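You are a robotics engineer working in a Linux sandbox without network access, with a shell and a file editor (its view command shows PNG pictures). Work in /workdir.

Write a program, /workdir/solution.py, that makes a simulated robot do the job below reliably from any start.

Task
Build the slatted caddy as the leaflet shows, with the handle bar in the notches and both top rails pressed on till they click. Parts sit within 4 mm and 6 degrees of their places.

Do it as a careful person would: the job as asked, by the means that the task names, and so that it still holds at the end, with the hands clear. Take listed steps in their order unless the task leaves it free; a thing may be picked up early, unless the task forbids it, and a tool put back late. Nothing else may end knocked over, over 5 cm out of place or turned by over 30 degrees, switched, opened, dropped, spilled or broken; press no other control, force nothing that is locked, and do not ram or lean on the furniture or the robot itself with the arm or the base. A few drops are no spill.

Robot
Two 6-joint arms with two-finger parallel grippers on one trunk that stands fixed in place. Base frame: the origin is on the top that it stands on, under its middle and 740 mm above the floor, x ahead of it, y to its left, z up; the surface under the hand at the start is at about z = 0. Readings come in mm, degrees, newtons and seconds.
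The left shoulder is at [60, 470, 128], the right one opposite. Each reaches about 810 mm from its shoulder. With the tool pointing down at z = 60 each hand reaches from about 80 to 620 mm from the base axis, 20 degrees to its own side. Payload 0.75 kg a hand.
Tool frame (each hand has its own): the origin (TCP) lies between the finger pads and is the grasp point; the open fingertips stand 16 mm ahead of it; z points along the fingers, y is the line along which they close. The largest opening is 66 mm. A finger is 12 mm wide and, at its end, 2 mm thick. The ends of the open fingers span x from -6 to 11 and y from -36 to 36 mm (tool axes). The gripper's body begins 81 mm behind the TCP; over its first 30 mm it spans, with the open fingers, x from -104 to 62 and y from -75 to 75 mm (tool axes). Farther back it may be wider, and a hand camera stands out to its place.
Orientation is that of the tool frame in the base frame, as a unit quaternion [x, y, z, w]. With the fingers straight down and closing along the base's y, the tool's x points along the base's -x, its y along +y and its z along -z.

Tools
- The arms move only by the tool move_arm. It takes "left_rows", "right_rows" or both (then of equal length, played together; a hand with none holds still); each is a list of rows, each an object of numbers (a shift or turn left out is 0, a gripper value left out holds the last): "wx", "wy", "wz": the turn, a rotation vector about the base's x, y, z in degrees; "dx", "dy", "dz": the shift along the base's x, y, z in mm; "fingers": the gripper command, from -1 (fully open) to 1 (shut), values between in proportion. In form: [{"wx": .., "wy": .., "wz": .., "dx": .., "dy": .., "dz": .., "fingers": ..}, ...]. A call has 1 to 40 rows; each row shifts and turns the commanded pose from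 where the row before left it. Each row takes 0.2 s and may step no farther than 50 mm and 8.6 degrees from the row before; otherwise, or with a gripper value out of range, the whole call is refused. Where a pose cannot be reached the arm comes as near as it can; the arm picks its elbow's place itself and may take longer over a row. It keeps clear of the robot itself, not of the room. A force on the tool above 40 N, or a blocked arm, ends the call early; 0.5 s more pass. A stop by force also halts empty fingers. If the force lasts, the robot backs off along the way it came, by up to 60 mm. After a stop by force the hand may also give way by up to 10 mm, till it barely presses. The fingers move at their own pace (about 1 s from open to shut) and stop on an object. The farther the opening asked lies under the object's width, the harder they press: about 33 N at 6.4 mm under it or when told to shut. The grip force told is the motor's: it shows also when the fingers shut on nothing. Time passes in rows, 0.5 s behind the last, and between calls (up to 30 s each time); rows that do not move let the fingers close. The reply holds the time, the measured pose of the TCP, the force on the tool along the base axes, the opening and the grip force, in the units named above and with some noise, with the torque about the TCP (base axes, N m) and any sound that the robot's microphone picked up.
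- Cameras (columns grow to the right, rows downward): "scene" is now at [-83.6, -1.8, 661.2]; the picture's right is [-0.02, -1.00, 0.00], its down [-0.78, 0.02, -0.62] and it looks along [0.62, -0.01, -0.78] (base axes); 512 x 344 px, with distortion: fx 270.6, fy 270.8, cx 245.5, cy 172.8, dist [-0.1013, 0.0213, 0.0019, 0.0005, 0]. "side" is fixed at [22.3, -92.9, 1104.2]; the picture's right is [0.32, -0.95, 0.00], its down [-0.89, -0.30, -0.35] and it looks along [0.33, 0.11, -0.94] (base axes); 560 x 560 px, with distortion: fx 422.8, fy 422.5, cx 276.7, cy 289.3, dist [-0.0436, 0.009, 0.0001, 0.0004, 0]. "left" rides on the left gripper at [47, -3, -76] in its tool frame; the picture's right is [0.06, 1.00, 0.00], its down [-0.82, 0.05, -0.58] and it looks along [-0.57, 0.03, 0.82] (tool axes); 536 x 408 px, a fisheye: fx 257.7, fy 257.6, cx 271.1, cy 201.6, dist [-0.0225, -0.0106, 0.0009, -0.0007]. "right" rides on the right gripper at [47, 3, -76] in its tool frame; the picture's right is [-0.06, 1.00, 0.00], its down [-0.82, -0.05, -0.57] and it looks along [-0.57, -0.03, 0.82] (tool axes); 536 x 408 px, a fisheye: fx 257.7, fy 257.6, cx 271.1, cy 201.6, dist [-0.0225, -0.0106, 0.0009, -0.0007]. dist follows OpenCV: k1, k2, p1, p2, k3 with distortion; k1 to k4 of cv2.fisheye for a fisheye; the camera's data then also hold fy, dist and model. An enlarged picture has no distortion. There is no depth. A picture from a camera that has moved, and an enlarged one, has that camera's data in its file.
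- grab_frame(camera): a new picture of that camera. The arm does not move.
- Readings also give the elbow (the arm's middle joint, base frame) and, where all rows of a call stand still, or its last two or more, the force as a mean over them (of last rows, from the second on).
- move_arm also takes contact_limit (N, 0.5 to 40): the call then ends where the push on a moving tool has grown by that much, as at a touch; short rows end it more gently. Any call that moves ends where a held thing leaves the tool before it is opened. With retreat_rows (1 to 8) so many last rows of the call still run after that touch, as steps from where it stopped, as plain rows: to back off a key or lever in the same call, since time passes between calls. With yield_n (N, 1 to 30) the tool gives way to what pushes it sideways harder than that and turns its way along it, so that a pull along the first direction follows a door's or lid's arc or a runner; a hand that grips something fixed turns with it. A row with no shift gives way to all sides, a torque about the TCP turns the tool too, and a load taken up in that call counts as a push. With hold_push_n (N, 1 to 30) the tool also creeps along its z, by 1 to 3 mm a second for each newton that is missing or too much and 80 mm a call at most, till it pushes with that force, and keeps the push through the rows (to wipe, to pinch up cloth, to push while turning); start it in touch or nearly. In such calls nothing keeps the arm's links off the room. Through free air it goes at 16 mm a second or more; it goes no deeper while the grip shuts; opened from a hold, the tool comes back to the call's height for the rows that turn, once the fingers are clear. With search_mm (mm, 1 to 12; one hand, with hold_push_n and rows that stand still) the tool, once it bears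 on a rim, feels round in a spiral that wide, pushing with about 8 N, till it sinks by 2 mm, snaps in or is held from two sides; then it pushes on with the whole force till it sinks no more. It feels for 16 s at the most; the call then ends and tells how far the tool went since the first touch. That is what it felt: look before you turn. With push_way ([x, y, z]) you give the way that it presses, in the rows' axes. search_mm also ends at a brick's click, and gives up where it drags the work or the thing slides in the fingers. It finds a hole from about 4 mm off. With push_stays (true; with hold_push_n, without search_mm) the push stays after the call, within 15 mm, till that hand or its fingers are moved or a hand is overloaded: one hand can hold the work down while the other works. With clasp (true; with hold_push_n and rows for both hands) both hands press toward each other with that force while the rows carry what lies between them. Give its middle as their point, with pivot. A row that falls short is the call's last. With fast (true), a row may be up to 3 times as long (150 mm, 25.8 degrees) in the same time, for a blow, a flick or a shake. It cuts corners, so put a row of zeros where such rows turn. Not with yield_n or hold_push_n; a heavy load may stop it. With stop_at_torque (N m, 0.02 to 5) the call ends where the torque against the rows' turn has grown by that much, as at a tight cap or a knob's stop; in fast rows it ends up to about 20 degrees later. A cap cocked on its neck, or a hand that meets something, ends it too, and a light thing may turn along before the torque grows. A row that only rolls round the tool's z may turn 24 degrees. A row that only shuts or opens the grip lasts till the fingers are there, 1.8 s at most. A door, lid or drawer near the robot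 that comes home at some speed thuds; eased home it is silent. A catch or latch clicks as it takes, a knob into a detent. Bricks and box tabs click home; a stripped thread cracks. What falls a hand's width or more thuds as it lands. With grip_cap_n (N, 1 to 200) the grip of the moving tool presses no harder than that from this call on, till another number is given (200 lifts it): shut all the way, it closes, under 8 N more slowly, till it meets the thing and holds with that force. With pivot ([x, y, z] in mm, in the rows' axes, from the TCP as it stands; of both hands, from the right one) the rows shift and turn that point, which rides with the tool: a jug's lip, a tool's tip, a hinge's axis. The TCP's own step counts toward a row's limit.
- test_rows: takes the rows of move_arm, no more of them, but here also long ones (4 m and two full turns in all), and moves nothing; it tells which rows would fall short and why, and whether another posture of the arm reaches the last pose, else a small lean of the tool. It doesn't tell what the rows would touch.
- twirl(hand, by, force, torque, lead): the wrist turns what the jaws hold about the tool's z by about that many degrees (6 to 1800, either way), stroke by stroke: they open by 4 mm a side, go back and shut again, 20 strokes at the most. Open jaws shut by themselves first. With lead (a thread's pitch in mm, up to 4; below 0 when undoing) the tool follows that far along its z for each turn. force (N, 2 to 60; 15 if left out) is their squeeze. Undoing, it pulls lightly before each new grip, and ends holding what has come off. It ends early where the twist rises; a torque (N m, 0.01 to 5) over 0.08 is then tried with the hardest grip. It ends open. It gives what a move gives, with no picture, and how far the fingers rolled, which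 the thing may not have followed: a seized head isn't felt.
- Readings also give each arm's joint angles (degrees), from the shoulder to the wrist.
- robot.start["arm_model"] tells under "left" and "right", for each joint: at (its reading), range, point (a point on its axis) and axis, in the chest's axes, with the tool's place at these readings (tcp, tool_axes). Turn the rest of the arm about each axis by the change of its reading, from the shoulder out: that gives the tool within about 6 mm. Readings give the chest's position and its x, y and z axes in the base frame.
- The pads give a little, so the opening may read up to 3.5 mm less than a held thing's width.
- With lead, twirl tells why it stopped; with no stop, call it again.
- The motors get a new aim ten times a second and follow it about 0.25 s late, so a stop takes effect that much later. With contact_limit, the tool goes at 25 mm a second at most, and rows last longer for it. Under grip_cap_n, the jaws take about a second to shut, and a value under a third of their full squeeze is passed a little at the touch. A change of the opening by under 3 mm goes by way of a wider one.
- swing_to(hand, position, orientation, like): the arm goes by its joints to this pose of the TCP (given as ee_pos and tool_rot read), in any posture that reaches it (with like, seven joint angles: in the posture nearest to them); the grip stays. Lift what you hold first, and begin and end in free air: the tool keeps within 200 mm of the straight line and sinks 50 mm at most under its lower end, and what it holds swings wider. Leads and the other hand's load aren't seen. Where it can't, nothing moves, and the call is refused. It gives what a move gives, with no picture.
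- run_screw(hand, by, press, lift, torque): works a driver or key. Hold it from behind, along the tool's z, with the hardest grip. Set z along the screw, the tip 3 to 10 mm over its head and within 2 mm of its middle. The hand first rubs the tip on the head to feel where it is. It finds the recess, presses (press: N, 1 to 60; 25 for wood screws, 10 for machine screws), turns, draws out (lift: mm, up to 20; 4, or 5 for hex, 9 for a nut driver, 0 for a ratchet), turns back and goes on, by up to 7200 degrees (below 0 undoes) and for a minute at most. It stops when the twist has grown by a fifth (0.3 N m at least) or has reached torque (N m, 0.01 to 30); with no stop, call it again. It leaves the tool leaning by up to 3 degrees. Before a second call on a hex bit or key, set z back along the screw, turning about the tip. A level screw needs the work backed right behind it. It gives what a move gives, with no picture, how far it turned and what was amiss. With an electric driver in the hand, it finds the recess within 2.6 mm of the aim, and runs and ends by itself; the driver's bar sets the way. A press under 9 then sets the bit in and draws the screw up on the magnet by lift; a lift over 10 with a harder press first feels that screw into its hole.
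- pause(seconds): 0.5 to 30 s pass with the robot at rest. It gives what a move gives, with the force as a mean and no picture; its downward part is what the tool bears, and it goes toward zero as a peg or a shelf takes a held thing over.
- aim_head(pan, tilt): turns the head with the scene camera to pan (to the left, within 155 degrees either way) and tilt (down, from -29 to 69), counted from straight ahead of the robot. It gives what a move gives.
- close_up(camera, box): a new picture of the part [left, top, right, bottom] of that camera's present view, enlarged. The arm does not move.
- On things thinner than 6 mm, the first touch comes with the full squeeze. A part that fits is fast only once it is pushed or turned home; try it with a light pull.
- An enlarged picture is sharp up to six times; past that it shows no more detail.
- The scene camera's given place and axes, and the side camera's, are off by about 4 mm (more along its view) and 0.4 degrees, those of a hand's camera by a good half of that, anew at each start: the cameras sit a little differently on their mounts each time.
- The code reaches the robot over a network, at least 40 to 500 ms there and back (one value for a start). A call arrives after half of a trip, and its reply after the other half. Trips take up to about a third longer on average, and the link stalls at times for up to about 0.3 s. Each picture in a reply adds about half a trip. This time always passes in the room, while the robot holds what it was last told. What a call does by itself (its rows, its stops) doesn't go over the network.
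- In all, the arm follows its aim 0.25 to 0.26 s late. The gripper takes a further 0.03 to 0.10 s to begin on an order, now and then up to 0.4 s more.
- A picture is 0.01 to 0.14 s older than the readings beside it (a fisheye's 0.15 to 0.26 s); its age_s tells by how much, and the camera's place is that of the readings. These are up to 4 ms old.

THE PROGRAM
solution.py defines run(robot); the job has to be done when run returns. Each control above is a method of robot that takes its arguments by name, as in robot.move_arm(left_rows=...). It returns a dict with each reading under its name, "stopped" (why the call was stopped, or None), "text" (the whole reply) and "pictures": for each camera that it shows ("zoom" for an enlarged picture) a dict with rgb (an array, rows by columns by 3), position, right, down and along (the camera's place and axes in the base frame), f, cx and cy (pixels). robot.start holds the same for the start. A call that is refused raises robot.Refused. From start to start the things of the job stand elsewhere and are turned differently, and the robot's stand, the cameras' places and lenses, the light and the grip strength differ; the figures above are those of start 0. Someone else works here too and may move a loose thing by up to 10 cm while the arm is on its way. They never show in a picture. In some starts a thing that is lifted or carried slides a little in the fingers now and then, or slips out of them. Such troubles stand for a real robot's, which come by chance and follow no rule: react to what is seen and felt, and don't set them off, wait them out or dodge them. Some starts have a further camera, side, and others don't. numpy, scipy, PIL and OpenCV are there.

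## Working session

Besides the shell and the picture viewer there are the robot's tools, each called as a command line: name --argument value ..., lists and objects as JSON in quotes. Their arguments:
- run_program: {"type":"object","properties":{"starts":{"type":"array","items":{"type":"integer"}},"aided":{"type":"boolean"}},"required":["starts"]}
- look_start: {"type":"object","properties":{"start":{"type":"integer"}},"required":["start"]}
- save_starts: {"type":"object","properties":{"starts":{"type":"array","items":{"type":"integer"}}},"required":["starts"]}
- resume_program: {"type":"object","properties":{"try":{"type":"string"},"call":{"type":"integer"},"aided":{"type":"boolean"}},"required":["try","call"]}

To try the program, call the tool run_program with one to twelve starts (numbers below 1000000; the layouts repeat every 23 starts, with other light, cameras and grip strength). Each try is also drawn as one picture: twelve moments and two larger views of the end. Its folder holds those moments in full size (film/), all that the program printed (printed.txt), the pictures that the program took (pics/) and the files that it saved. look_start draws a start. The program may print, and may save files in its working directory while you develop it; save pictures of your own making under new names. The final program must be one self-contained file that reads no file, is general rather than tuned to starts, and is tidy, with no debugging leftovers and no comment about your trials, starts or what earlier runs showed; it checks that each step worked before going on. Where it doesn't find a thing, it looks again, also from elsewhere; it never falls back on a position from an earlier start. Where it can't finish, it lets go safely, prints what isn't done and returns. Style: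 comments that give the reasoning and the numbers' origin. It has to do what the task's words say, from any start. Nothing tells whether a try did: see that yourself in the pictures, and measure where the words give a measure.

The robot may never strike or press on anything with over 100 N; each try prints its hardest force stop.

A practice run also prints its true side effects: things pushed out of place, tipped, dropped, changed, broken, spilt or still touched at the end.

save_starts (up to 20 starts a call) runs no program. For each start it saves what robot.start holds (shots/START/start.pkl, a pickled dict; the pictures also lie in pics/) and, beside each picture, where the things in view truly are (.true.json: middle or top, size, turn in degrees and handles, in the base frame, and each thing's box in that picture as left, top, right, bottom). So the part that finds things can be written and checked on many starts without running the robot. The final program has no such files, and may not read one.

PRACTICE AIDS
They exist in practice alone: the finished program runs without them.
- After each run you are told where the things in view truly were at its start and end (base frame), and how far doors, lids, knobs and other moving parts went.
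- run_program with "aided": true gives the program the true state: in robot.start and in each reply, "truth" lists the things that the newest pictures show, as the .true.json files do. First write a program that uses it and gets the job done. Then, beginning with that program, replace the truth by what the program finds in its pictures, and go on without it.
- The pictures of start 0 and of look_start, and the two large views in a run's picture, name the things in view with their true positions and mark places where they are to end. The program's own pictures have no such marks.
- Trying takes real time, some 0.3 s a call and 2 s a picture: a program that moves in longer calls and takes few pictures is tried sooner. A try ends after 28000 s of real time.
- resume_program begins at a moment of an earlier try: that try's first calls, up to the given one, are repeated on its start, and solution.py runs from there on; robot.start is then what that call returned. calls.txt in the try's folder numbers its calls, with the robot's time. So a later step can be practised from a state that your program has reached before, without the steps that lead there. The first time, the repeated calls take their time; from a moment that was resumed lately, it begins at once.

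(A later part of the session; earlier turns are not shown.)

run_program --starts '[239,247,230,231,232,234,235,236,241,244,248,251]'

```text
start 239: the program ran to its end; ended at 751 s after 421 calls; force stops 0; side effects: none; picture: runs/030_start239/film.png
truly, at the start (base frame, mm): caddy base middle [248.0, -36.0, 59.0], turned 173.0 degrees; long side slat middle [151.0, 159.0, 31.0], turned -53.0 degrees; plain end slat middle [359.0, -230.0, 31.0], turned -82.0 degrees; long side slat middle [192.0, 191.0, 31.0], turned -53.0 degrees; plain end slat middle [307.0, -237.0, 31.0], turned -82.0 degrees; long side slat middle [234.0, 222.0, 31.0], turned -53.0 degrees; notched end slat middle [256.0, -244.0, 31.0], turned -82.0 degrees; long side slat middle [275.0, 253.0, 31.0], turned -53.0 degrees; notched end slat middle [204.0, -251.0, 31.0], turned -82.0 degrees; handle bar middle [477.0, 315.0, 9.0], turned -24.0 degrees; top rail middle [381.0, -372.0, 8.0], turned -89.0 degrees; top rail middle [234.0, -500.0, 8.0], turned -23.0 degrees; leaflet middle [539.0, -72.0, 133.0], turned -86.0 degrees; slat holder middle [213.0, 206.0, 10.0], turned -53.0 degrees; slat holder middle [281.0, -241.0, 10.0], turned -82.0 degrees
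truly, at the end (base frame, mm): caddy base middle [207.0, -32.0, 59.0], turned 151.0 degrees; long side slat middle [239.0, 22.0, 39.0], turned -29.0 degrees; plain end slat middle [120.0, 18.0, 39.0], turned -120.0 degrees; long side slat middle [177.0, -86.0, 39.0], turned -30.0 degrees; plain end slat middle [293.0, -82.0, 39.0], turned -119.0 degrees; long side slat middle [238.0, 22.0, 84.0], turned -30.0 degrees; notched end slat middle [120.0, 17.0, 84.0], turned -119.0 degrees; long side slat middle [177.0, -86.0, 84.0], turned -30.0 degrees; notched end slat middle [294.0, -82.0, 84.0], turned 61.0 degrees; handle bar middle [208.0, -33.0, 97.0], turned -30.0 degrees; top rail middle [118.0, 19.0, 114.0], turned 151.0 degrees; top rail middle [297.0, -83.0, 114.0], turned -29.0 degrees; slat holder middle [281.0, -241.0, 10.0], turned -82.0 degrees
The caddy is built.
real 825s cpu 86s

start 247: the program ran to its end; ended at 870 s after 421 calls; force stops 0; side effects: none; picture: runs/030_start247/film.png
truly, at the start (base frame, mm): caddy base middle [237.0, -35.0, 59.0], turned -42.0 degrees; long side slat middle [144.0, 210.0, 31.0], turned -75.0 degrees; plain end slat middle [376.0, -263.0, 31.0], turned -90.0 degrees; long side slat middle [195.0, 224.0, 31.0], turned -75.0 degrees; plain end slat middle [324.0, -263.0, 31.0], turned -90.0 degrees; long side slat middle [245.0, 237.0, 31.0], turned -75.0 degrees; notched end slat middle [272.0, -263.0, 31.0], turned -90.0 degrees; long side slat middle [295.0, 250.0, 31.0], turned -75.0 degrees; notched end slat middle [220.0, -262.0, 31.0], turned -90.0 degrees; handle bar middle [485.0, 268.0, 9.0], turned 16.0 degrees; top rail middle [422.0, -74.0, 8.0], turned -1.0 degrees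; top rail middle [370.0, -401.0, 8.0], turned 101.0 degrees; slat holder middle [220.0, 230.0, 10.0], turned -75.0 degrees; slat holder middle [298.0, -263.0, 10.0], turned -90.0 degrees; leaflet middle [606.0, -36.0, 133.0], turned -85.0 degrees
truly, at the end (base frame, mm): caddy base middle [195.0, -70.0, 59.0], turned -47.0 degrees; long side slat middle [240.0, -28.0, 39.0], turned -47.0 degrees; plain end slat middle [128.0, 4.0, 39.0], turned 43.0 degrees; long side slat middle [150.0, -113.0, 39.0], turned -47.0 degrees; plain end slat middle [264.0, -143.0, 39.0], turned -137.0 degrees; long side slat middle [241.0, -29.0, 84.0], turned -47.0 degrees; notched end slat middle [262.0, -145.0, 84.0], turned -137.0 degrees; long side slat middle [149.0, -113.0, 84.0], turned 133.0 degrees; notched end slat middle [127.0, 4.0, 84.0], turned 43.0 degrees; handle bar middle [195.0, -71.0, 97.0], turned 132.0 degrees; top rail middle [125.0, 5.0, 114.0], turned -47.0 degrees; top rail middle [265.0, -146.0, 114.0], turned 133.0 degrees; slat holder middle [297.0, -263.0, 10.0], turned -90.0 degrees; slat holder middle [220.0, 230.0, 10.0], turned -75.0 degrees
Setback: the base is not where it was.
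The caddy is built.
real 911s cpu 99s

start 230: the program ran to its end; ended at 767 s after 383 calls; force stops 0; side effects: none; picture: runs/030_start230/film.png
truly, at the start (base frame, mm): caddy base middle [249.0, 59.0, 59.0], turned 142.0 degrees; long side slat middle [205.0, 372.0, 31.0], turned -101.0 degrees; plain end slat middle [378.0, -170.0, 31.0], turned -90.0 degrees; long side slat middle [256.0, 362.0, 31.0], turned -101.0 degrees; plain end slat middle [326.0, -170.0, 31.0], turned -90.0 degrees; long side slat middle [307.0, 352.0, 31.0], turned -101.0 degrees; notched end slat middle [274.0, -170.0, 31.0], turned -90.0 degrees; long side slat middle [358.0, 342.0, 31.0], turned -101.0 degrees; notched end slat middle [222.0, -170.0, 31.0], turned -90.0 degrees; handle bar middle [640.0, 339.0, 9.0], turned -58.0 degrees; top rail middle [196.0, -295.0, 8.0], turned 113.0 degrees; top rail middle [411.0, -397.0, 8.0], turned 34.0 degrees; slat holder middle [282.0, 357.0, 10.0], turned -101.0 degrees; slat holder middle [300.0, -170.0, 10.0], turned -90.0 degrees
truly, at the end (base frame, mm): caddy base middle [240.0, 24.0, 59.0], turned 157.0 degrees; long side slat middle [265.0, 81.0, 39.0], turned 157.0 degrees; plain end slat middle [333.0, -14.0, 39.0], turned -113.0 degrees; long side slat middle [217.0, -34.0, 39.0], turned 157.0 degrees; plain end slat middle [148.0, 65.0, 39.0], turned 67.0 degrees; long side slat middle [265.0, 81.0, 84.0], turned 157.0 degrees; notched end slat middle [148.0, 64.0, 84.0], turned -113.0 degrees; long side slat middle [217.0, -34.0, 84.0], turned 157.0 degrees; notched end slat middle [332.0, -15.0, 84.0], turned -113.0 degrees; handle bar middle [240.0, 24.0, 97.0], turned -23.0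 degrees; top rail middle [335.0, -16.0, 114.0], turned -23.0 degrees; top rail middle [145.0, 65.0, 114.0], turned 157.0 degrees; slat holder middle [280.0, 357.0, 10.0], turned -101.0 degrees
The caddy is built.
real 798s cpu 81s

start 231: the program ran to its end; ended at 737 s after 390 calls; force stops 0; side effects: none; picture: runs/030_start231/film.png
truly, at the start (base frame, mm): caddy base middle [200.0, -48.0, 59.0], turned 175.0 degrees; long side slat middle [123.0, 211.0, 31.0], turned -76.0 degrees; plain end slat middle [389.0, -263.0, 31.0], turned -108.0 degrees; long side slat middle [174.0, 223.0, 31.0], turned -76.0 degrees; plain end slat middle [340.0, -246.0, 31.0], turned -108.0 degrees; long side slat middle [224.0, 235.0, 31.0], turned -76.0 degrees; notched end slat middle [290.0, -230.0, 31.0], turned -108.0 degrees; long side slat middle [275.0, 248.0, 31.0], turned -76.0 degrees; notched end slat middle [241.0, -213.0, 31.0], turned -108.0 degrees; handle bar middle [381.0, 357.0, 9.0], turned 87.0 degrees; top rail middle [467.0, -442.0, 8.0], turned 1.0 degrees; top rail middle [201.0, -356.0, 8.0], turned -82.0 degrees; slat holder middle [199.0, 229.0, 10.0], turned -76.0 degrees; slat holder middle [315.0, -238.0, 10.0], turned -108.0 degrees; leaflet middle [593.0, -109.0, 133.0], turned -95.0 degrees
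truly, at the end (base frame, mm): caddy base middle [228.0, -12.0, 59.0], turned 146.0 degrees; long side slat middle [264.0, 38.0, 39.0], turned -34.0 degrees; plain end slat middle [145.0, 45.0, 39.0], turned 56.0 degrees; long side slat middle [194.0, -64.0, 39.0], turned -34.0 degrees; plain end slat middle [312.0, -67.0, 39.0], turned -124.0 degrees; long side slat middle [264.0, 39.0, 84.0], turned 146.0 degrees; notched end slat middle [145.0, 44.0, 84.0], turned -124.0 degrees; long side slat middle [194.0, -64.0, 84.0], turned 145.0 degrees; notched end slat middle [311.0, -69.0, 84.0], turned -124.0 degrees; handle bar middle [227.0, -13.0, 97.0], turned 146.0 degrees; top rail middle [143.0, 46.0, 114.0], turned 146.0 degrees; top rail middle [313.0, -70.0, 114.0], turned 146.0 degrees; slat holder middle [315.0, -238.0, 10.0], turned -108.0 degrees; slat holder middle [199.0, 229.0, 10.0], turned -76.0 degrees
The caddy is built.
real 825s cpu 82s

start 232: the program ran to its end; ended at 856 s after 442 calls; force stops 0; side effects: none; picture: runs/030_start232/film.png
truly, at the start (base frame, mm): caddy base middle [308.0, -45.0, 59.0], turned 29.0 degrees; long side slat middle [103.0, 195.0, 31.0], turned -89.0 degrees; plain end slat middle [379.0, -269.0, 31.0], turned -96.0 degrees; long side slat middle [155.0, 196.0, 31.0], turned -89.0 degrees; plain end slat middle [327.0, -263.0, 31.0], turned -96.0 degrees; long side slat middle [207.0, 198.0, 31.0], turned -89.0 degrees; notched end slat middle [276.0, -258.0, 31.0], turned -96.0 degrees; long side slat middle [259.0, 199.0, 31.0], turned -89.0 degrees; notched end slat middle [224.0, -253.0, 31.0], turned -96.0 degrees; handle bar middle [421.0, 343.0, 9.0], turned -73.0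 degrees; top rail middle [400.0, -369.0, 8.0], turned 97.0 degrees; top rail middle [242.0, -466.0, 8.0], turned -91.0 degrees; slat holder middle [181.0, 197.0, 10.0], turned -89.0 degrees; leaflet middle [602.0, -90.0, 133.0], turned -89.0 degrees; slat holder middle [302.0, -261.0, 10.0], turned -96.0 degrees
truly, at the end (base frame, mm): caddy base middle [216.0, -50.0, 59.0], turned 119.0 degrees; long side slat middle [269.0, -19.0, 39.0], turned -61.0 degrees; plain end slat middle [168.0, 38.0, 39.0], turned 29.0 degrees; long side slat middle [163.0, -82.0, 39.0], turned 119.0 degrees; plain end slat middle [265.0, -137.0, 39.0], turned -151.0 degrees; long side slat middle [270.0, -20.0, 84.0], turned 119.0 degrees; notched end slat middle [168.0, 37.0, 84.0], turned -151.0 degrees; long side slat middle [163.0, -81.0, 84.0], turned 119.0 degrees; notched end slat middle [265.0, -138.0, 84.0], turned -151.0 degrees; handle bar middle [216.0, -50.0, 97.0], turned -61.0 degrees; top rail middle [267.0, -140.0, 114.0], turned -60.0 degrees; top rail middle [166.0, 40.0, 114.0], turned 119.0 degrees; slat holder middle [301.0, -261.0, 10.0], turned -96.0 degrees
The caddy is built.
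real 901s cpu 93s

start 234: the program ran to its end; ended at 810 s after 409 calls; force stops 0; side effects: none; picture: runs/030_start234/film.png
truly, at the start (base frame, mm): caddy base middle [270.0, -26.0, 59.0], turned 11.0 degrees; long side slat middle [219.0, 215.0, 31.0], turned -68.0 degrees; plain end slat middle [407.0, -256.0, 31.0], turned -111.0 degrees; long side slat middle [267.0, 235.0, 31.0], turned -68.0 degrees; plain end slat middle [359.0, -237.0, 31.0], turned -111.0 degrees; long side slat middle [315.0, 254.0, 31.0], turned -68.0 degrees; notched end slat middle [310.0, -219.0, 31.0], turned -111.0 degrees; long side slat middle [364.0, 273.0, 31.0], turned -68.0 degrees; notched end slat middle [262.0, -200.0, 31.0], turned -111.0 degrees; handle bar middle [481.0, 266.0, 9.0], turned -80.0 degrees; top rail middle [72.0, -282.0, 8.0], turned 140.0 degrees; top rail middle [390.0, -390.0, 8.0], turned -103.0 degrees; slat holder middle [291.0, 244.0, 10.0], turned -68.0 degrees; slat holder middle [334.0, -228.0, 10.0], turned -111.0 degrees; leaflet middle [592.0, -69.0, 133.0], turned -91.0 degrees
truly, at the end (base frame, mm): caddy base middle [225.0, 2.0, 59.0], turned -34.0 degrees; long side slat middle [260.0, 53.0, 39.0], turned -34.0 degrees; plain end slat middle [141.0, 57.0, 39.0], turned 57.0 degrees; long side slat middle [191.0, -50.0, 39.0], turned 146.0 degrees; plain end slat middle [307.0, -54.0, 39.0], turned -124.0 degrees; long side slat middle [260.0, 53.0, 84.0], turned 146.0 degrees; notched end slat middle [141.0, 58.0, 84.0], turned -124.0 degrees; long side slat middle [189.0, -50.0, 84.0], turned 146.0 degrees; notched end slat middle [308.0, -55.0, 84.0], turned -124.0 degrees; handle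 bar middle [225.0, 1.0, 97.0], turned -34.0 degrees; top rail middle [310.0, -55.0, 114.0], turned -33.0 degrees; top rail middle [139.0, 59.0, 114.0], turned -34.0 degrees; slat holder middle [291.0, 244.0, 10.0], turned -68.0 degrees; slat holder middle [334.0, -228.0, 10.0], turned -111.0 degrees
The caddy is built.
real 839s cpu 84s

start 235: the program ran to its end; ended at 837 s after 420 calls; force stops 0; side effects: none; picture: runs/030_start235/film.png
truly, at the start (base frame, mm): caddy base middle [224.0, -31.0, 59.0], turned 157.0 degrees; long side slat middle [111.0, 248.0, 31.0], turned -95.0 degrees; plain end slat middle [368.0, -334.0, 31.0], turned -103.0 degrees; long side slat middle [163.0, 243.0, 31.0], turned -95.0 degrees; plain end slat middle [317.0, -322.0, 31.0], turned -103.0 degrees; long side slat middle [214.0, 239.0, 31.0], turned -95.0 degrees; notched end slat middle [266.0, -311.0, 31.0], turned -103.0 degrees; long side slat middle [266.0, 235.0, 31.0], turned -95.0 degrees; notched end slat middle [215.0, -300.0, 31.0], turned -103.0 degrees; handle bar middle [394.0, 238.0, 9.0], turned -115.0 degrees; top rail middle [466.0, -313.0, 8.0], turned -156.0 degrees; top rail middle [336.0, -508.0, 8.0], turned -161.0 degrees; slat holder middle [189.0, 241.0, 10.0], turned -95.0 degrees; leaflet middle [615.0, 26.0, 133.0], turned -90.0 degrees; slat holder middle [291.0, -317.0, 10.0], turned -103.0 degrees
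truly, at the end (base frame, mm): caddy base middle [227.0, -3.0, 59.0], turned 144.0 degrees; long side slat middle [263.0, 47.0, 39.0], turned 144.0 degrees; plain end slat middle [146.0, 55.0, 39.0], turned 55.0 degrees; long side slat middle [191.0, -55.0, 39.0], turned 144.0 degrees; plain end slat middle [308.0, -63.0, 39.0], turned -126.0 degrees; long side slat middle [263.0, 46.0, 84.0], turned 144.0 degrees; notched end slat middle [145.0, 54.0, 84.0], turned 54.0 degrees; long side slat middle [191.0, -54.0, 84.0], turned -36.0 degrees; notched end slat middle [308.0, -63.0, 84.0], turned 54.0 degrees; handle bar middle [226.0, -4.0, 97.0], turned -36.0 degrees; top rail middle [143.0, 57.0, 114.0], turned -36.0 degrees; top rail middle [310.0, -63.0, 114.0], turned -35.0 degrees; slat holder middle [291.0, -317.0, 10.0], turned -103.0 degrees; slat holder middle [189.0, 241.0, 10.0], turned -95.0 degrees
The caddy is built.
real 918s cpu 86s

start 236: the program ran to its end; ended at 1067 s after 461 calls; force stops 0; side effects: none; picture: runs/030_start236/film.png
truly, at the start (base frame, mm): caddy base middle [215.0, -64.0, 59.0], turned 110.0 degrees; long side slat middle [194.0, 189.0, 31.0], turned -72.0 degrees; plain end slat middle [321.0, -320.0, 31.0], turned -105.0 degrees; long side slat middle [244.0, 205.0, 31.0], turned -72.0 degrees; plain end slat middle [270.0, -307.0, 31.0], turned -105.0 degrees; long side slat middle [293.0, 221.0, 31.0], turned -72.0 degrees; notched end slat middle [220.0, -293.0, 31.0], turned -105.0 degrees; long side slat middle [343.0, 237.0, 31.0], turned -72.0 degrees; notched end slat middle [170.0, -280.0, 31.0], turned -105.0 degrees; handle bar middle [588.0, 296.0, 9.0], turned 133.0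 degrees; top rail middle [346.0, -414.0, 8.0], turned 88.0 degrees; top rail middle [385.0, -529.0, 8.0], turned -119.0 degrees; slat holder middle [268.0, 213.0, 10.0], turned -72.0 degrees; leaflet middle [591.0, -123.0, 133.0], turned -99.0 degrees; slat holder middle [245.0, -300.0, 10.0], turned -105.0 degrees
truly, at the end (base frame, mm): caddy base middle [215.0, -64.0, 59.0], turned 110.0 degrees; long side slat middle [274.0, -44.0, 39.0], turned -70.0 degrees; plain end slat middle [182.0, 31.0, 39.0], turned 20.0 degrees; long side slat middle [157.0, -86.0, 39.0], turned -70.0 degrees; plain end slat middle [250.0, -157.0, 39.0], turned -160.0 degrees; long side slat middle [273.0, -43.0, 84.0], turned -70.0 degrees; notched end slat middle [181.0, 30.0, 84.0], turned -160.0 degrees; long side slat middle [157.0, -85.0, 84.0], turned -70.0 degrees; notched end slat middle [248.0, -159.0, 84.0], turned -160.0 degrees; handle bar middle [215.0, -65.0, 97.0], turned 109.0 degrees; top rail middle [250.0, -161.0, 114.0], turned -70.0 degrees; top rail middle [180.0, 33.0, 114.0], turned -70.0 degrees; slat holder middle [245.0, -300.0, 10.0], turned -105.0 degrees; slat holder middle [268.0, 213.0, 10.0], turned -72.0 degrees
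Setback: the notched slat has slipped out of the fingers.
Setback: the right arm was held up (stopped in row 9 (right hand): the held thing left the tool; the commanded pose is now the measured one).
The caddy is built.
real 1028s cpu 124s

start 241: the program ran to its end; ended at 803 s after 407 calls; force stops 0; side effects: none; picture: runs/030_start241/film.png
truly, at the start (base frame, mm): caddy base middle [358.0, -3.0, 59.0], turned 0.0 degrees; long side slat middle [109.0, 215.0, 31.0], turned -99.0 degrees; plain end slat middle [373.0, -157.0, 31.0], turned -91.0 degrees; long side slat middle [161.0, 207.0, 31.0], turned -99.0 degrees; plain end slat middle [321.0, -156.0, 31.0], turned -91.0 degrees; long side slat middle [212.0, 199.0, 31.0], turned -99.0 degrees; notched end slat middle [269.0, -155.0, 31.0], turned -91.0 degrees; long side slat middle [263.0, 191.0, 31.0], turned -99.0 degrees; notched end slat middle [217.0, -155.0, 31.0], turned -91.0 degrees; handle bar middle [360.0, 323.0, 9.0], turned 81.0 degrees; top rail middle [379.0, -297.0, 8.0], turned -97.0 degrees; top rail middle [371.0, -388.0, 8.0], turned -102.0 degrees; slat holder middle [295.0, -156.0, 10.0], turned -91.0 degrees; slat holder middle [186.0, 203.0, 10.0], turned -99.0 degrees; leaflet middle [624.0, 112.0, 133.0], turned -90.0 degrees
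truly, at the end (base frame, mm): caddy base middle [230.0, 14.0, 59.0], turned -8.0 degrees; long side slat middle [239.0, 75.0, 39.0], turned 172.0 degrees; plain end slat middle [329.0, 1.0, 39.0], turned 83.0 degrees; long side slat middle [222.0, -48.0, 39.0], turned 172.0 degrees; plain end slat middle [131.0, 27.0, 39.0], turned -97.0 degrees; long side slat middle [237.0, 75.0, 84.0], turned 172.0 degrees; notched end slat middle [329.0, -1.0, 84.0], turned -98.0 degrees; long side slat middle [222.0, -48.0, 84.0], turned -8.0 degrees; notched end slat middle [130.0, 27.0, 84.0], turned -98.0 degrees; handle bar middle [231.0, 13.0, 97.0], turned 172.0 degrees; top rail middle [332.0, 0.0, 114.0], turned -7.0 degrees; top rail middle [128.0, 28.0, 114.0], turned -7.0 degrees
Setback: the top rail is not where it was.
The caddy is built.
real 866s cpu 84s

start 244: the program ran to its end; ended at 760 s after 395 calls; force stops 0; side effects: none; picture: runs/030_start244/film.png
truly, at the start (base frame, mm): caddy base middle [235.0, -89.0, 59.0], turned 123.0 degrees; long side slat middle [151.0, 179.0, 31.0], turned -88.0 degrees; plain end slat middle [353.0, -320.0, 31.0], turned -91.0 degrees; long side slat middle [203.0, 180.0, 31.0], turned -88.0 degrees; plain end slat middle [301.0, -319.0, 31.0], turned -91.0 degrees; long side slat middle [255.0, 182.0, 31.0], turned -88.0 degrees; notched end slat middle [249.0, -318.0, 31.0], turned -91.0 degrees; long side slat middle [307.0, 183.0, 31.0], turned -88.0 degrees; notched end slat middle [197.0, -317.0, 31.0], turned -91.0 degrees; handle bar middle [370.0, 189.0, 9.0], turned 94.0 degrees; top rail middle [307.0, -428.0, 8.0], turned -83.0 degrees; top rail middle [333.0, -539.0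, 8.0], turned 125.0 degrees; leaflet middle [585.0, -139.0, 133.0], turned -91.0 degrees; slat holder middle [275.0, -319.0, 10.0], turned -91.0 degrees; slat holder middle [229.0, 181.0, 10.0], turned -88.0 degrees
truly, at the end (base frame, mm): caddy base middle [210.0, -63.0, 59.0], turned 117.0 degrees; long side slat middle [266.0, -36.0, 39.0], turned -64.0 degrees; plain end slat middle [166.0, 27.0, 39.0], turned 26.0 degrees; long side slat middle [155.0, -92.0, 39.0], turned -64.0 degrees; plain end slat middle [256.0, -152.0, 39.0], turned -153.0 degrees; long side slat middle [266.0, -36.0, 84.0], turned -63.0 degrees; notched end slat middle [166.0, 27.0, 84.0], turned 26.0 degrees; long side slat middle [155.0, -91.0, 84.0], turned -64.0 degrees; notched end slat middle [255.0, -153.0, 84.0], turned -153.0 degrees; handle bar middle [211.0, -64.0, 97.0], turned 116.0 degrees; top rail middle [256.0, -155.0, 114.0], turned 117.0 degrees; top rail middle [164.0, 29.0, 114.0], turned -63.0 degrees; slat holder middle [275.0, -319.0, 10.0], turned -91.0 degrees
The caddy is built.
real 828s cpu 84s

start 248: the program ran to its end; ended at 956 s after 443 calls; force stops 0; side effects: none; picture: runs/030_start248/film.png
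truly, at the start (base frame, mm): caddy base middle [197.0, -47.0, 59.0], turned 6.0 degrees; long side slat middle [107.0, 253.0, 31.0], turned -122.0 degrees; plain end slat middle [366.0, -269.0, 31.0], turned -85.0 degrees; long side slat middle [151.0, 226.0, 31.0], turned -122.0 degrees; plain end slat middle [314.0, -273.0, 31.0], turned -85.0 degrees; long side slat middle [195.0, 198.0, 31.0], turned -122.0 degrees; notched end slat middle [263.0, -277.0, 31.0], turned -85.0 degrees; long side slat middle [240.0, 171.0, 31.0], turned -122.0 degrees; notched end slat middle [211.0, -282.0, 31.0], turned -85.0 degrees; handle bar middle [421.0, 234.0, 9.0], turned 18.0 degrees; top rail middle [325.0, -370.0, 8.0], turned -92.0 degrees; top rail middle [288.0, -522.0, 8.0], turned 65.0 degrees; slat holder middle [288.0, -275.0, 10.0], turned -85.0 degrees; leaflet middle [566.0, -57.0, 133.0], turned -85.0 degrees; slat holder middle [173.0, 212.0, 10.0], turned -122.0 degrees
truly, at the end (base frame, mm): caddy base middle [198.0, -73.0, 59.0], turned -68.0 degrees; long side slat middle [255.0, -50.0, 39.0], turned 112.0 degrees; plain end slat middle [161.0, 21.0, 39.0], turned 22.0 degrees; long side slat middle [140.0, -95.0, 39.0], turned 112.0 degrees; plain end slat middle [236.0, -165.0, 39.0], turned 22.0 degrees; long side slat middle [140.0, -96.0, 84.0], turned -68.0 degrees; notched end slat middle [161.0, 21.0, 84.0], turned -158.0 degrees; long side slat middle [256.0, -51.0, 84.0], turned -68.0 degrees; notched end slat middle [234.0, -166.0, 84.0], turned 22.0 degrees; handle bar middle [198.0, -73.0, 97.0], turned 111.0 degrees; top rail middle [159.0, 23.0, 114.0], turned 112.0 degrees; top rail middle [236.0, -168.0, 114.0], turned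 -68.0 degrees; slat holder middle [289.0, -275.0, 10.0], turned -85.0 degrees
Setback: the left arm was held up (stopped in row 12 (left hand): the held thing left the tool; the commanded pose is now the measured one).
The caddy is built.
real 1002s cpu 149s

start 251: the program ran to its end; ended at 952 s after 441 calls; force stops 0; side effects: none; picture: runs/030_start251/film.png
truly, at the start (base frame, mm): caddy base middle [338.0, -10.0, 59.0], turned -91.0 degrees; long side slat middle [126.0, 257.0, 31.0], turned -99.0 degrees; plain end slat middle [303.0, -218.0, 31.0], turned -94.0 degrees; long side slat middle [177.0, 249.0, 31.0], turned -99.0 degrees; plain end slat middle [251.0, -214.0, 31.0], turned -94.0 degrees; long side slat middle [228.0, 240.0, 31.0], turned -99.0 degrees; notched end slat middle [199.0, -210.0, 31.0], turned -94.0 degrees; long side slat middle [280.0, 232.0, 31.0], turned -99.0 degrees; notched end slat middle [147.0, -206.0, 31.0], turned -94.0 degrees; handle bar middle [420.0, 317.0, 9.0], turned 141.0 degrees; top rail middle [210.0, -327.0, 8.0], turned 94.0 degrees; top rail middle [433.0, -415.0, 8.0], turned -162.0 degrees; slat holder middle [203.0, 244.0, 10.0], turned -99.0 degrees; slat holder middle [225.0, -212.0, 10.0], turned -94.0 degrees; leaflet middle [609.0, -50.0, 133.0], turned -93.0 degrees
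truly, at the end (base frame, mm): caddy base middle [309.0, -10.0, 59.0], turned -46.0 degrees; long side slat middle [353.0, 33.0, 39.0], turned 134.0 degrees; plain end slat middle [378.0, -83.0, 39.0], turned -136.0 degrees; long side slat middle [264.0, -54.0, 39.0], turned 134.0 degrees; plain end slat middle [240.0, 62.0, 39.0], turned 45.0 degrees; long side slat middle [353.0, 33.0, 84.0], turned 134.0 degrees; notched end slat middle [239.0, 61.0, 84.0], turned 44.0 degrees; long side slat middle [265.0, -54.0, 84.0], turned -46.0 degrees; notched end slat middle [378.0, -82.0, 84.0], turned 44.0 degrees; handle bar middle [308.0, -11.0, 97.0], turned 134.0 degrees; top rail middle [381.0, -84.0, 114.0], turned -45.0 degrees; top rail middle [237.0, 63.0, 114.0], turned -46.0 degrees; slat holder middle [203.0, 244.0, 10.0], turned -99.0 degrees; slat holder middle [225.0, -212.0, 10.0], turned -94.0 degrees
Setback: the base is not where it was.
Setback: the end slat does not go in.
The caddy is built.
real 987s cpu 103s
```

```bash
cd /workdir; cp -r dev /tmp/dev_bak8; ls runs/030_start251 | grep -v pkl; for r in 247 251 248 236; do echo "== $r"; grep -E "RECOVER|TROUBLE|NUDGE|PASS|SWUNG|slide |survey" runs/030_start$r/dbg.txt | cut -c1-150 | head -14; done; grep -B62 "does not go in" runs/030_start251/dbg.txt | grep -v fit | cut -c1-150
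```

```text
calls.txt
dbg.txt
film
film.png
fits
mv.txt
pics
printed.txt
solution.py
== 247
[11 10s] survey [('leaflet', [500.0, -48.0, 0.0], 6), ('base', [240.0, -38.0, 0.0], 138), ('long holder', [223.0, 227.0, -0.0], 105), ('end holder', [
[340 682s] TROUBLE the base is not where it was
[347 697s] survey [('leaflet', [500.0, -48.0, -0.0], 6), ('base', [195.0, -71.0, 0.0], 134), ('long holder', [215.0, 231.0, -0.0], 105), ('end holder'
[347 697s] PASS top rail right [  0.4  -0.   -0.9 -39.1   0.   14.2] [  0.   1.  -0.  31. -10.   0.] [369.2   2.2 190.7]
[352 717s] SWUNG [ 3.8  3.7  2.   1.8  2.5  3.2  3.8 10. ]
[369 758s] PASS top rail left [ 0.   1.  -0.  30.7 -9.5  0. ] [  0.    0.   -1.  -38.    0.   11.5] [366.4   0.7 192.6]
[421 870s] survey [('leaflet', [500.0, -48.0, -0.0], 6), ('base', [195.0, -71.0, 0.0], 134), ('long holder', [215.0, 231.0, -0.0], 106), ('end holder'
== 251
[10 10s] survey [('leaflet', [510.0, -48.0, 0.0], -3), ('base', [338.0, -8.0, 0.0], 89), ('long holder', [203.0, 247.0, -0.0], 81), ('end holder', [22
[12 10s] slide [-120.     0.     0.     0.     0.    67.5] left [100.  62.  75.] 8
[17 44s] TROUBLE the base is not where it was
[32 64s] survey [('leaflet', [510.0, -48.0, 0.0], -3), ('base', [286.0, 6.0, 1.0], 90), ('long holder', [204.0, 247.0, -0.0], 81), ('end holder', [227
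[32 64s] slide [ 24. -12.   0.   0.   0.  45.] left [100. -62.  75.] 8
[165 370s] TROUBLE the end slat does not go in
[175 382s] survey [('leaflet', [510.0, -48.0, 0.0], -3), ('base', [306.0, -8.0, 1.0], 134), ('long holder', [201.0, 247.0, -1.0], 81), ('end holder', 
[441 952s] survey [('leaflet', [510.0, -48.0, 0.0], -3), ('base', [306.0, -9.0, 1.0], 134), ('long holder', [200.0, 246.0, -1.0], 80), ('end holder', 
== 248
[10 10s] survey [('leaflet', [460.0, -72.0, 0.0], 6), ('base', [200.0, -48.0, 0.0], 6), ('long holder', [176.0, 211.0, -0.0], 58), ('end holder', [292
[12 10s] slide [  0. -24.   0.   0.   0. -75.] left [-100.   62.   75.] 8
[163 356s] TROUBLE the left arm was held up (stopped in row 12 (left hand): the held thing left the tool; the commanded pose is now the measured one)
[179 390s] RECOVER found long slat [207.3 185.4  26. ] [ 0. -1.  0.] 1.0000000000000004
[179 390s] survey [('leaflet', [460.0, -72.0, 0.0], 6), ('base', [195.0, -72.0, 1.0], -68), ('long holder', [169.0, 212.0, -0.0], 58), ('long slat', [
[180 390s] NUDGE [49.  75.5  0. ] left [  0.    0.   -1.  150.9  98.6  39. ] 0
[203 466s] RECOVER found long slat [251.9 253.6  23.8] [ 0.2 -1.   0. ] 1.0000000000000004
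[203 466s] survey [('leaflet', [460.0, -72.0, 0.0], 6), ('base', [195.0, -72.0, 1.0], -68), ('long holder', [169.0, 212.0, -0.0], 58), ('long slat', [
[215 505s] PASS long slat left [ -0.    1.   -0.  -36.2 -12.9   0. ] [ 0.  -0.  -1.  35.   0.  12.5] [369.4  -0.2 191. ]
[443 955s] survey [('leaflet', [460.0, -72.0, -0.0], 6), ('base', [195.0, -72.0, 1.0], -68), ('long holder', [169.0, 212.0, -0.0], 58), ('end holder',
== 236
[10 11s] survey [('leaflet', [490.0, -96.0, -0.0], -9), ('base', [217.0, -59.0, 0.0], 110), ('long holder', [269.0, 218.0, -0.0], 108), ('end holder',
[210 476s] TROUBLE the notched slat has slipped out of the fingers
[225 508s] RECOVER found notched slat [ 222.4 -292.6   30.6] [-0.  0. -1.] 0.7850390567946842
[225 508s] survey [('leaflet', [490.0, -96.0, -0.0], -9), ('base', [216.0, -62.0, 1.0], 110), ('long holder', [268.0, 215.0, -0.0], 108), ('end holder
[244 545s] PASS notched slat right [  0.    0.    1.  -30.5  -0.1 -12.6] [  0.   1.  -0.  31. -12.   0.] [369.7   0.2 191.3]
[245 549s] TROUBLE the right arm was held up (stopped in row 9 (right hand): the held thing left the tool; the commanded pose is now the measured one)
[260 582s] RECOVER found notched slat [ 239.1 -361.    19. ] [-0.2 -1.  -0.2] 1.0000000000000002
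[260 582s] survey [('leaflet', [490.0, -96.0, -0.0], -9), ('base', [216.0, -61.0, 1.0], 110), ('long holder', [268.0, 215.0, -0.0], 108), ('end holder
[271 614s] PASS notched slat right [  0.3   0.9   0.  -34.1 -13.9   0.1] [ 0.  -0.  -1.  22.   0.  12.5] [373.4   1.6 189.5]
[461 1066s] survey [('leaflet', [490.0, -96.0, -0.0], -9), ('base', [217.0, -61.0, 0.0], 110), ('long holder', [268.0, 215.0, -0.0], 108), ('end holde
[114 270s] opening 11.0 [0.5 0.4 1.3]
[116 274s] in hand [ 0.6 -0.1 -0.3 -0.   0.6  0. ] 11.0
[116 274s] checkpoint
[116 274s] PLAN put end slat right [-100.     0.    38.5] [52.1 34.4 73.4 -2.1 71.6  2.9]
[119 278s] above [  0.5  -2.  125.   -0.3  -0.5   0.1] mouth 90.0
[126 290s] hover [-1.6 -0.  94.4 -0.   0.  -0. ] [-2.1  0.5 95.  -0.1  0.3 -0.3] [ 0.2 -0.1  0.   0.1  0.5  0. ]
[127 297s] pushed [-2.   0.3 83.  -0.5  0.4 -0.1] [-1.4 -1.6  2.9]
[130 299s] entered? [ 0.8 -0.1 78.6 -0.3  8.9 -0.4] [ 0.1 -0.1 -0.8  0.2 -8.2 -0. ]
[136 310s] hover [ 0.  -2.1 95.1 -0.  -0.   0.1] [ 0.  -0.3 94.2  0.5 -0.1 -0.2] [-0.  -0.1 -0.9  0.3 -8.4 -0.1]
[137 317s] pushed [ 2.3  0.8 85.   0.1  0.1 -0.1] [ 0.1  0.8 -1. ]
[140 319s] entered? [ 0.1  0.7 80.8  0.2  0.6  0.1] [ 0.  -0.1 -0.8  0.3 -8.6 -0. ]
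[146 329s] hover [ 1.2  0.  96.4  0.1 -0.4  0.2] [-0.4 -0.  96.1  0.1  0.1 -0.1] [-0.  -0.1 -0.8  0.3 -8.7 -0.1]
[147 336s] pushed [ 1.3  1.2 84.5 -0.2 -0.1 -0.2] [-0.5  0.3 -2.2]
[150 338s] entered? [-0.1  1.  81.1 -0.2  0.2 -0. ] [ 0.  -0.1 -0.8  0.4 -8.7 -0. ]
[155 346s] hover [ 0.1  1.4 95.7 -0.  -0.3 -0.2] [ 0.2  0.4 93.3 -0.2 -0.3  0.2] [-0.  -0.1 -0.8  0.4 -8.7 -0. ]
[156 353s] pushed [ 0.7  0.3 85.  -0.2 -0.1  0.3] [ 1.7  2.4 -0.6]
[160 357s] hover [ 0.4  0.1 95.9 -0.1  0.  -0.2] [ 0.4  0.1 95.9 -0.1  0.  -0.2] [-0.  -0.1 -0.8  0.4 -8.6 -0. ]
[161 365s] pushed [-0.1  0.1 85.  -0.1  0.3  0.2] [ 2.   2.  -0.2]
[164 366s] entered? [-1.3  0.1 82.1 -0.1  0.7  0.2] [ 0.  -0.1 -0.8  0.4 -8.6 -0. ]
[165 370s] TROUBLE the end slat does not go in
```

```bash
cd /workdir && cat > dev/ent2.py <<'EOF'
import glob,re,sys,numpy as np
np.set_printoptions(precision=1,suppress=True,linewidth=200)
R=[]
for f in [f for a in sys.argv[1:] for f in sorted(glob.glob(f'/workdir/runs/{a}*/dbg.txt'))]:
    cur=None
    for l in open(f):
        V=[np.array(x.split(),float) for x in re.findall(r'\[([-\d. e+]+)\]',l)]
        if 'PLAN put' in l: kind=' '.join(l.split()[4:6])
        if '] above' in l: mouth=float(l.split()[-1])
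        if '] pushed' in l: cur=dict(f=f[-17:-8],call=l.split()[0][1:],kind=kind,p=V[0][2]-mouth,F=V[1][2],e=None,ok=False); R.append(cur)
        if '] entered?' in l: cur['e']=V[0][2]-mouth; cur['pitch']=V[0][4]
        if '] down' in l and cur: cur['ok']=True; cur['d']=V[0][2]; cur['dF']=V[1][2]; cur['stop']='stopped' in l
print(len(R),sum(r['ok'] for r in R))
ok=[r for r in R if r['ok']]
for k in 'p','F','d','dF': print(k,np.percentile([r[k] for r in ok],[0,2,10,50,90,98,100]))
print('e slats',np.percentile([r['e'] for r in ok if 'slat' in r['kind'] and r['e']],[0,2,10,50,90,98,100]))
for r in R:
    if not r['ok']: print('NO ',r['f'],r['call'],r['kind'],'p %.1f F %.1f'%(r['p'],r['F']), r['e'] and 'e %.1f pitch %.1f'%(r['e'],r['pitch']))
    elif r['d']>3 or r['stop']: print('LOW',r['f'],r['call'],r['kind'],r['d'],r['dF'],r['stop'])
EOF
python dev/ent2.py 029 030
```

```text
293 261
p [-13.9 -11.9 -10.8  -8.9  -6.8  -5.5  -5. ]
F [-1.4 -1.  -0.4  0.2  0.8  1.4  3.1]
d [-1.9 -1.1 -0.6  0.6  2.4  3.8  6.8]
dF [-1.1  0.4  0.5  1.5  5.2  8.3  9.5]
e slats [-18.4 -17.2 -15.7 -13.8 -11.6 -10.8 -10.6]
NO  _start237 92 long slat p -7.5 F 1.8 e -10.5 pitch 7.0
LOW _start237 160 end slat 3.3 2.2 False
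NO  _start238 52 long slat p -6.8 F 1.3 e -8.9 pitch 3.7
NO  _start238 172 end slat p -2.6 F 0.5 None
LOW _start238 181 end slat 3.5 2.0 False
NO  _start238 294 notched slat p -5.3 F 0.7 e -8.5 pitch -3.0
LOW _start239 196 end slat 3.5 6.2 False
LOW _start239 379 top rail 6.8 -1.1 True
NO  _start240 33 long slat p -8.2 F 1.7 e -9.6 pitch -3.8
NO  _start240 138 end slat p -3.8 F 1.4 None
NO  _start240 179 long slat p -5.8 F 2.2 e -8.9 pitch -4.3
NO  _start240 316 handle bar p -7.0 F 0.3 e -8.9 pitch 1.1
NO  _start242 74 long slat p -8.3 F -0.1 e -10.3 pitch 1.0
NO  _start242 219 long slat p -5.0 F 1.6 e -8.4 pitch 3.7
LOW _start242 324 notched slat 4.4 1.2 False
LOW _start242 337 notched slat 3.8 1.1 False
NO  _start243 128 end slat p -3.9 F 5.9 None
NO  _start245 237 notched slat p -8.2 F 3.0 e -9.7 pitch 6.8
NO  _start246 76 long slat p -4.7 F -0.4 None
LOW _start246 267 notched slat 3.8 2.8 False
NO  _start249 48 long slat p -6.3 F 2.0 e -8.7 pitch -3.3
NO  _start249 89 long slat p -6.5 F 2.3 e -10.1 pitch -4.8
NO  _start250 174 long slat p -5.2 F 1.9 e -8.5 pitch 4.2
LOW _start250 216 long slat 3.5 1.1 False
NO  _start250 229 long slat p -6.1 F -0.0 e -10.4 pitch 1.2
LOW _start250 304 notched slat 3.4 1.4 False
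NO  _start250 337 handle bar p -6.4 F 2.2 e -7.0 pitch 3.1
LOW _start231 267 notched slat 3.6 1.4 False
LOW _start232 59 long slat 4.1 1.2 False
NO  _start232 193 long slat p -6.9 F 2.1 e -9.5 pitch 3.5
NO  _start234 80 long slat p -8.3 F 0.9 e -10.7 pitch 2.2
NO  _start234 253 notched slat p -6.9 F 2.0 e -8.3 pitch 5.0
NO  _start235 110 end slat p -6.0 F 4.7 e -10.4 pitch 7.9
LOW _start235 210 long slat 4.3 1.4 False
NO  _start235 314 handle bar p -5.2 F 1.8 e -7.6 pitch 2.3
NO  _start235 323 handle bar p -8.4 F 0.9 e -10.5 pitch 1.5
NO  _start236 434 top rail p -0.2 F 7.8 None
LOW _start244 144 end slat 3.3 2.3 False
NO  _start244 299 handle bar p -5.3 F 1.6 e -7.2 pitch 2.6
NO  _start247 154 long slat p -5.2 F 1.4 e -9.7 pitch 5.0
NO  _start251 127 end slat p -7.0 F 2.9 e -11.4 pitch 8.9
NO  _start251 137 end slat p -5.0 F -1.0 e -9.2 pitch 0.6
NO  _start251 147 end slat p -5.5 F -2.2 e -8.9 pitch 0.2
NO  _start251 156 end slat p -5.0 F -0.6 None
NO  _start251 161 end slat p -5.0 F -0.2 e -7.9 pitch 0.7
```

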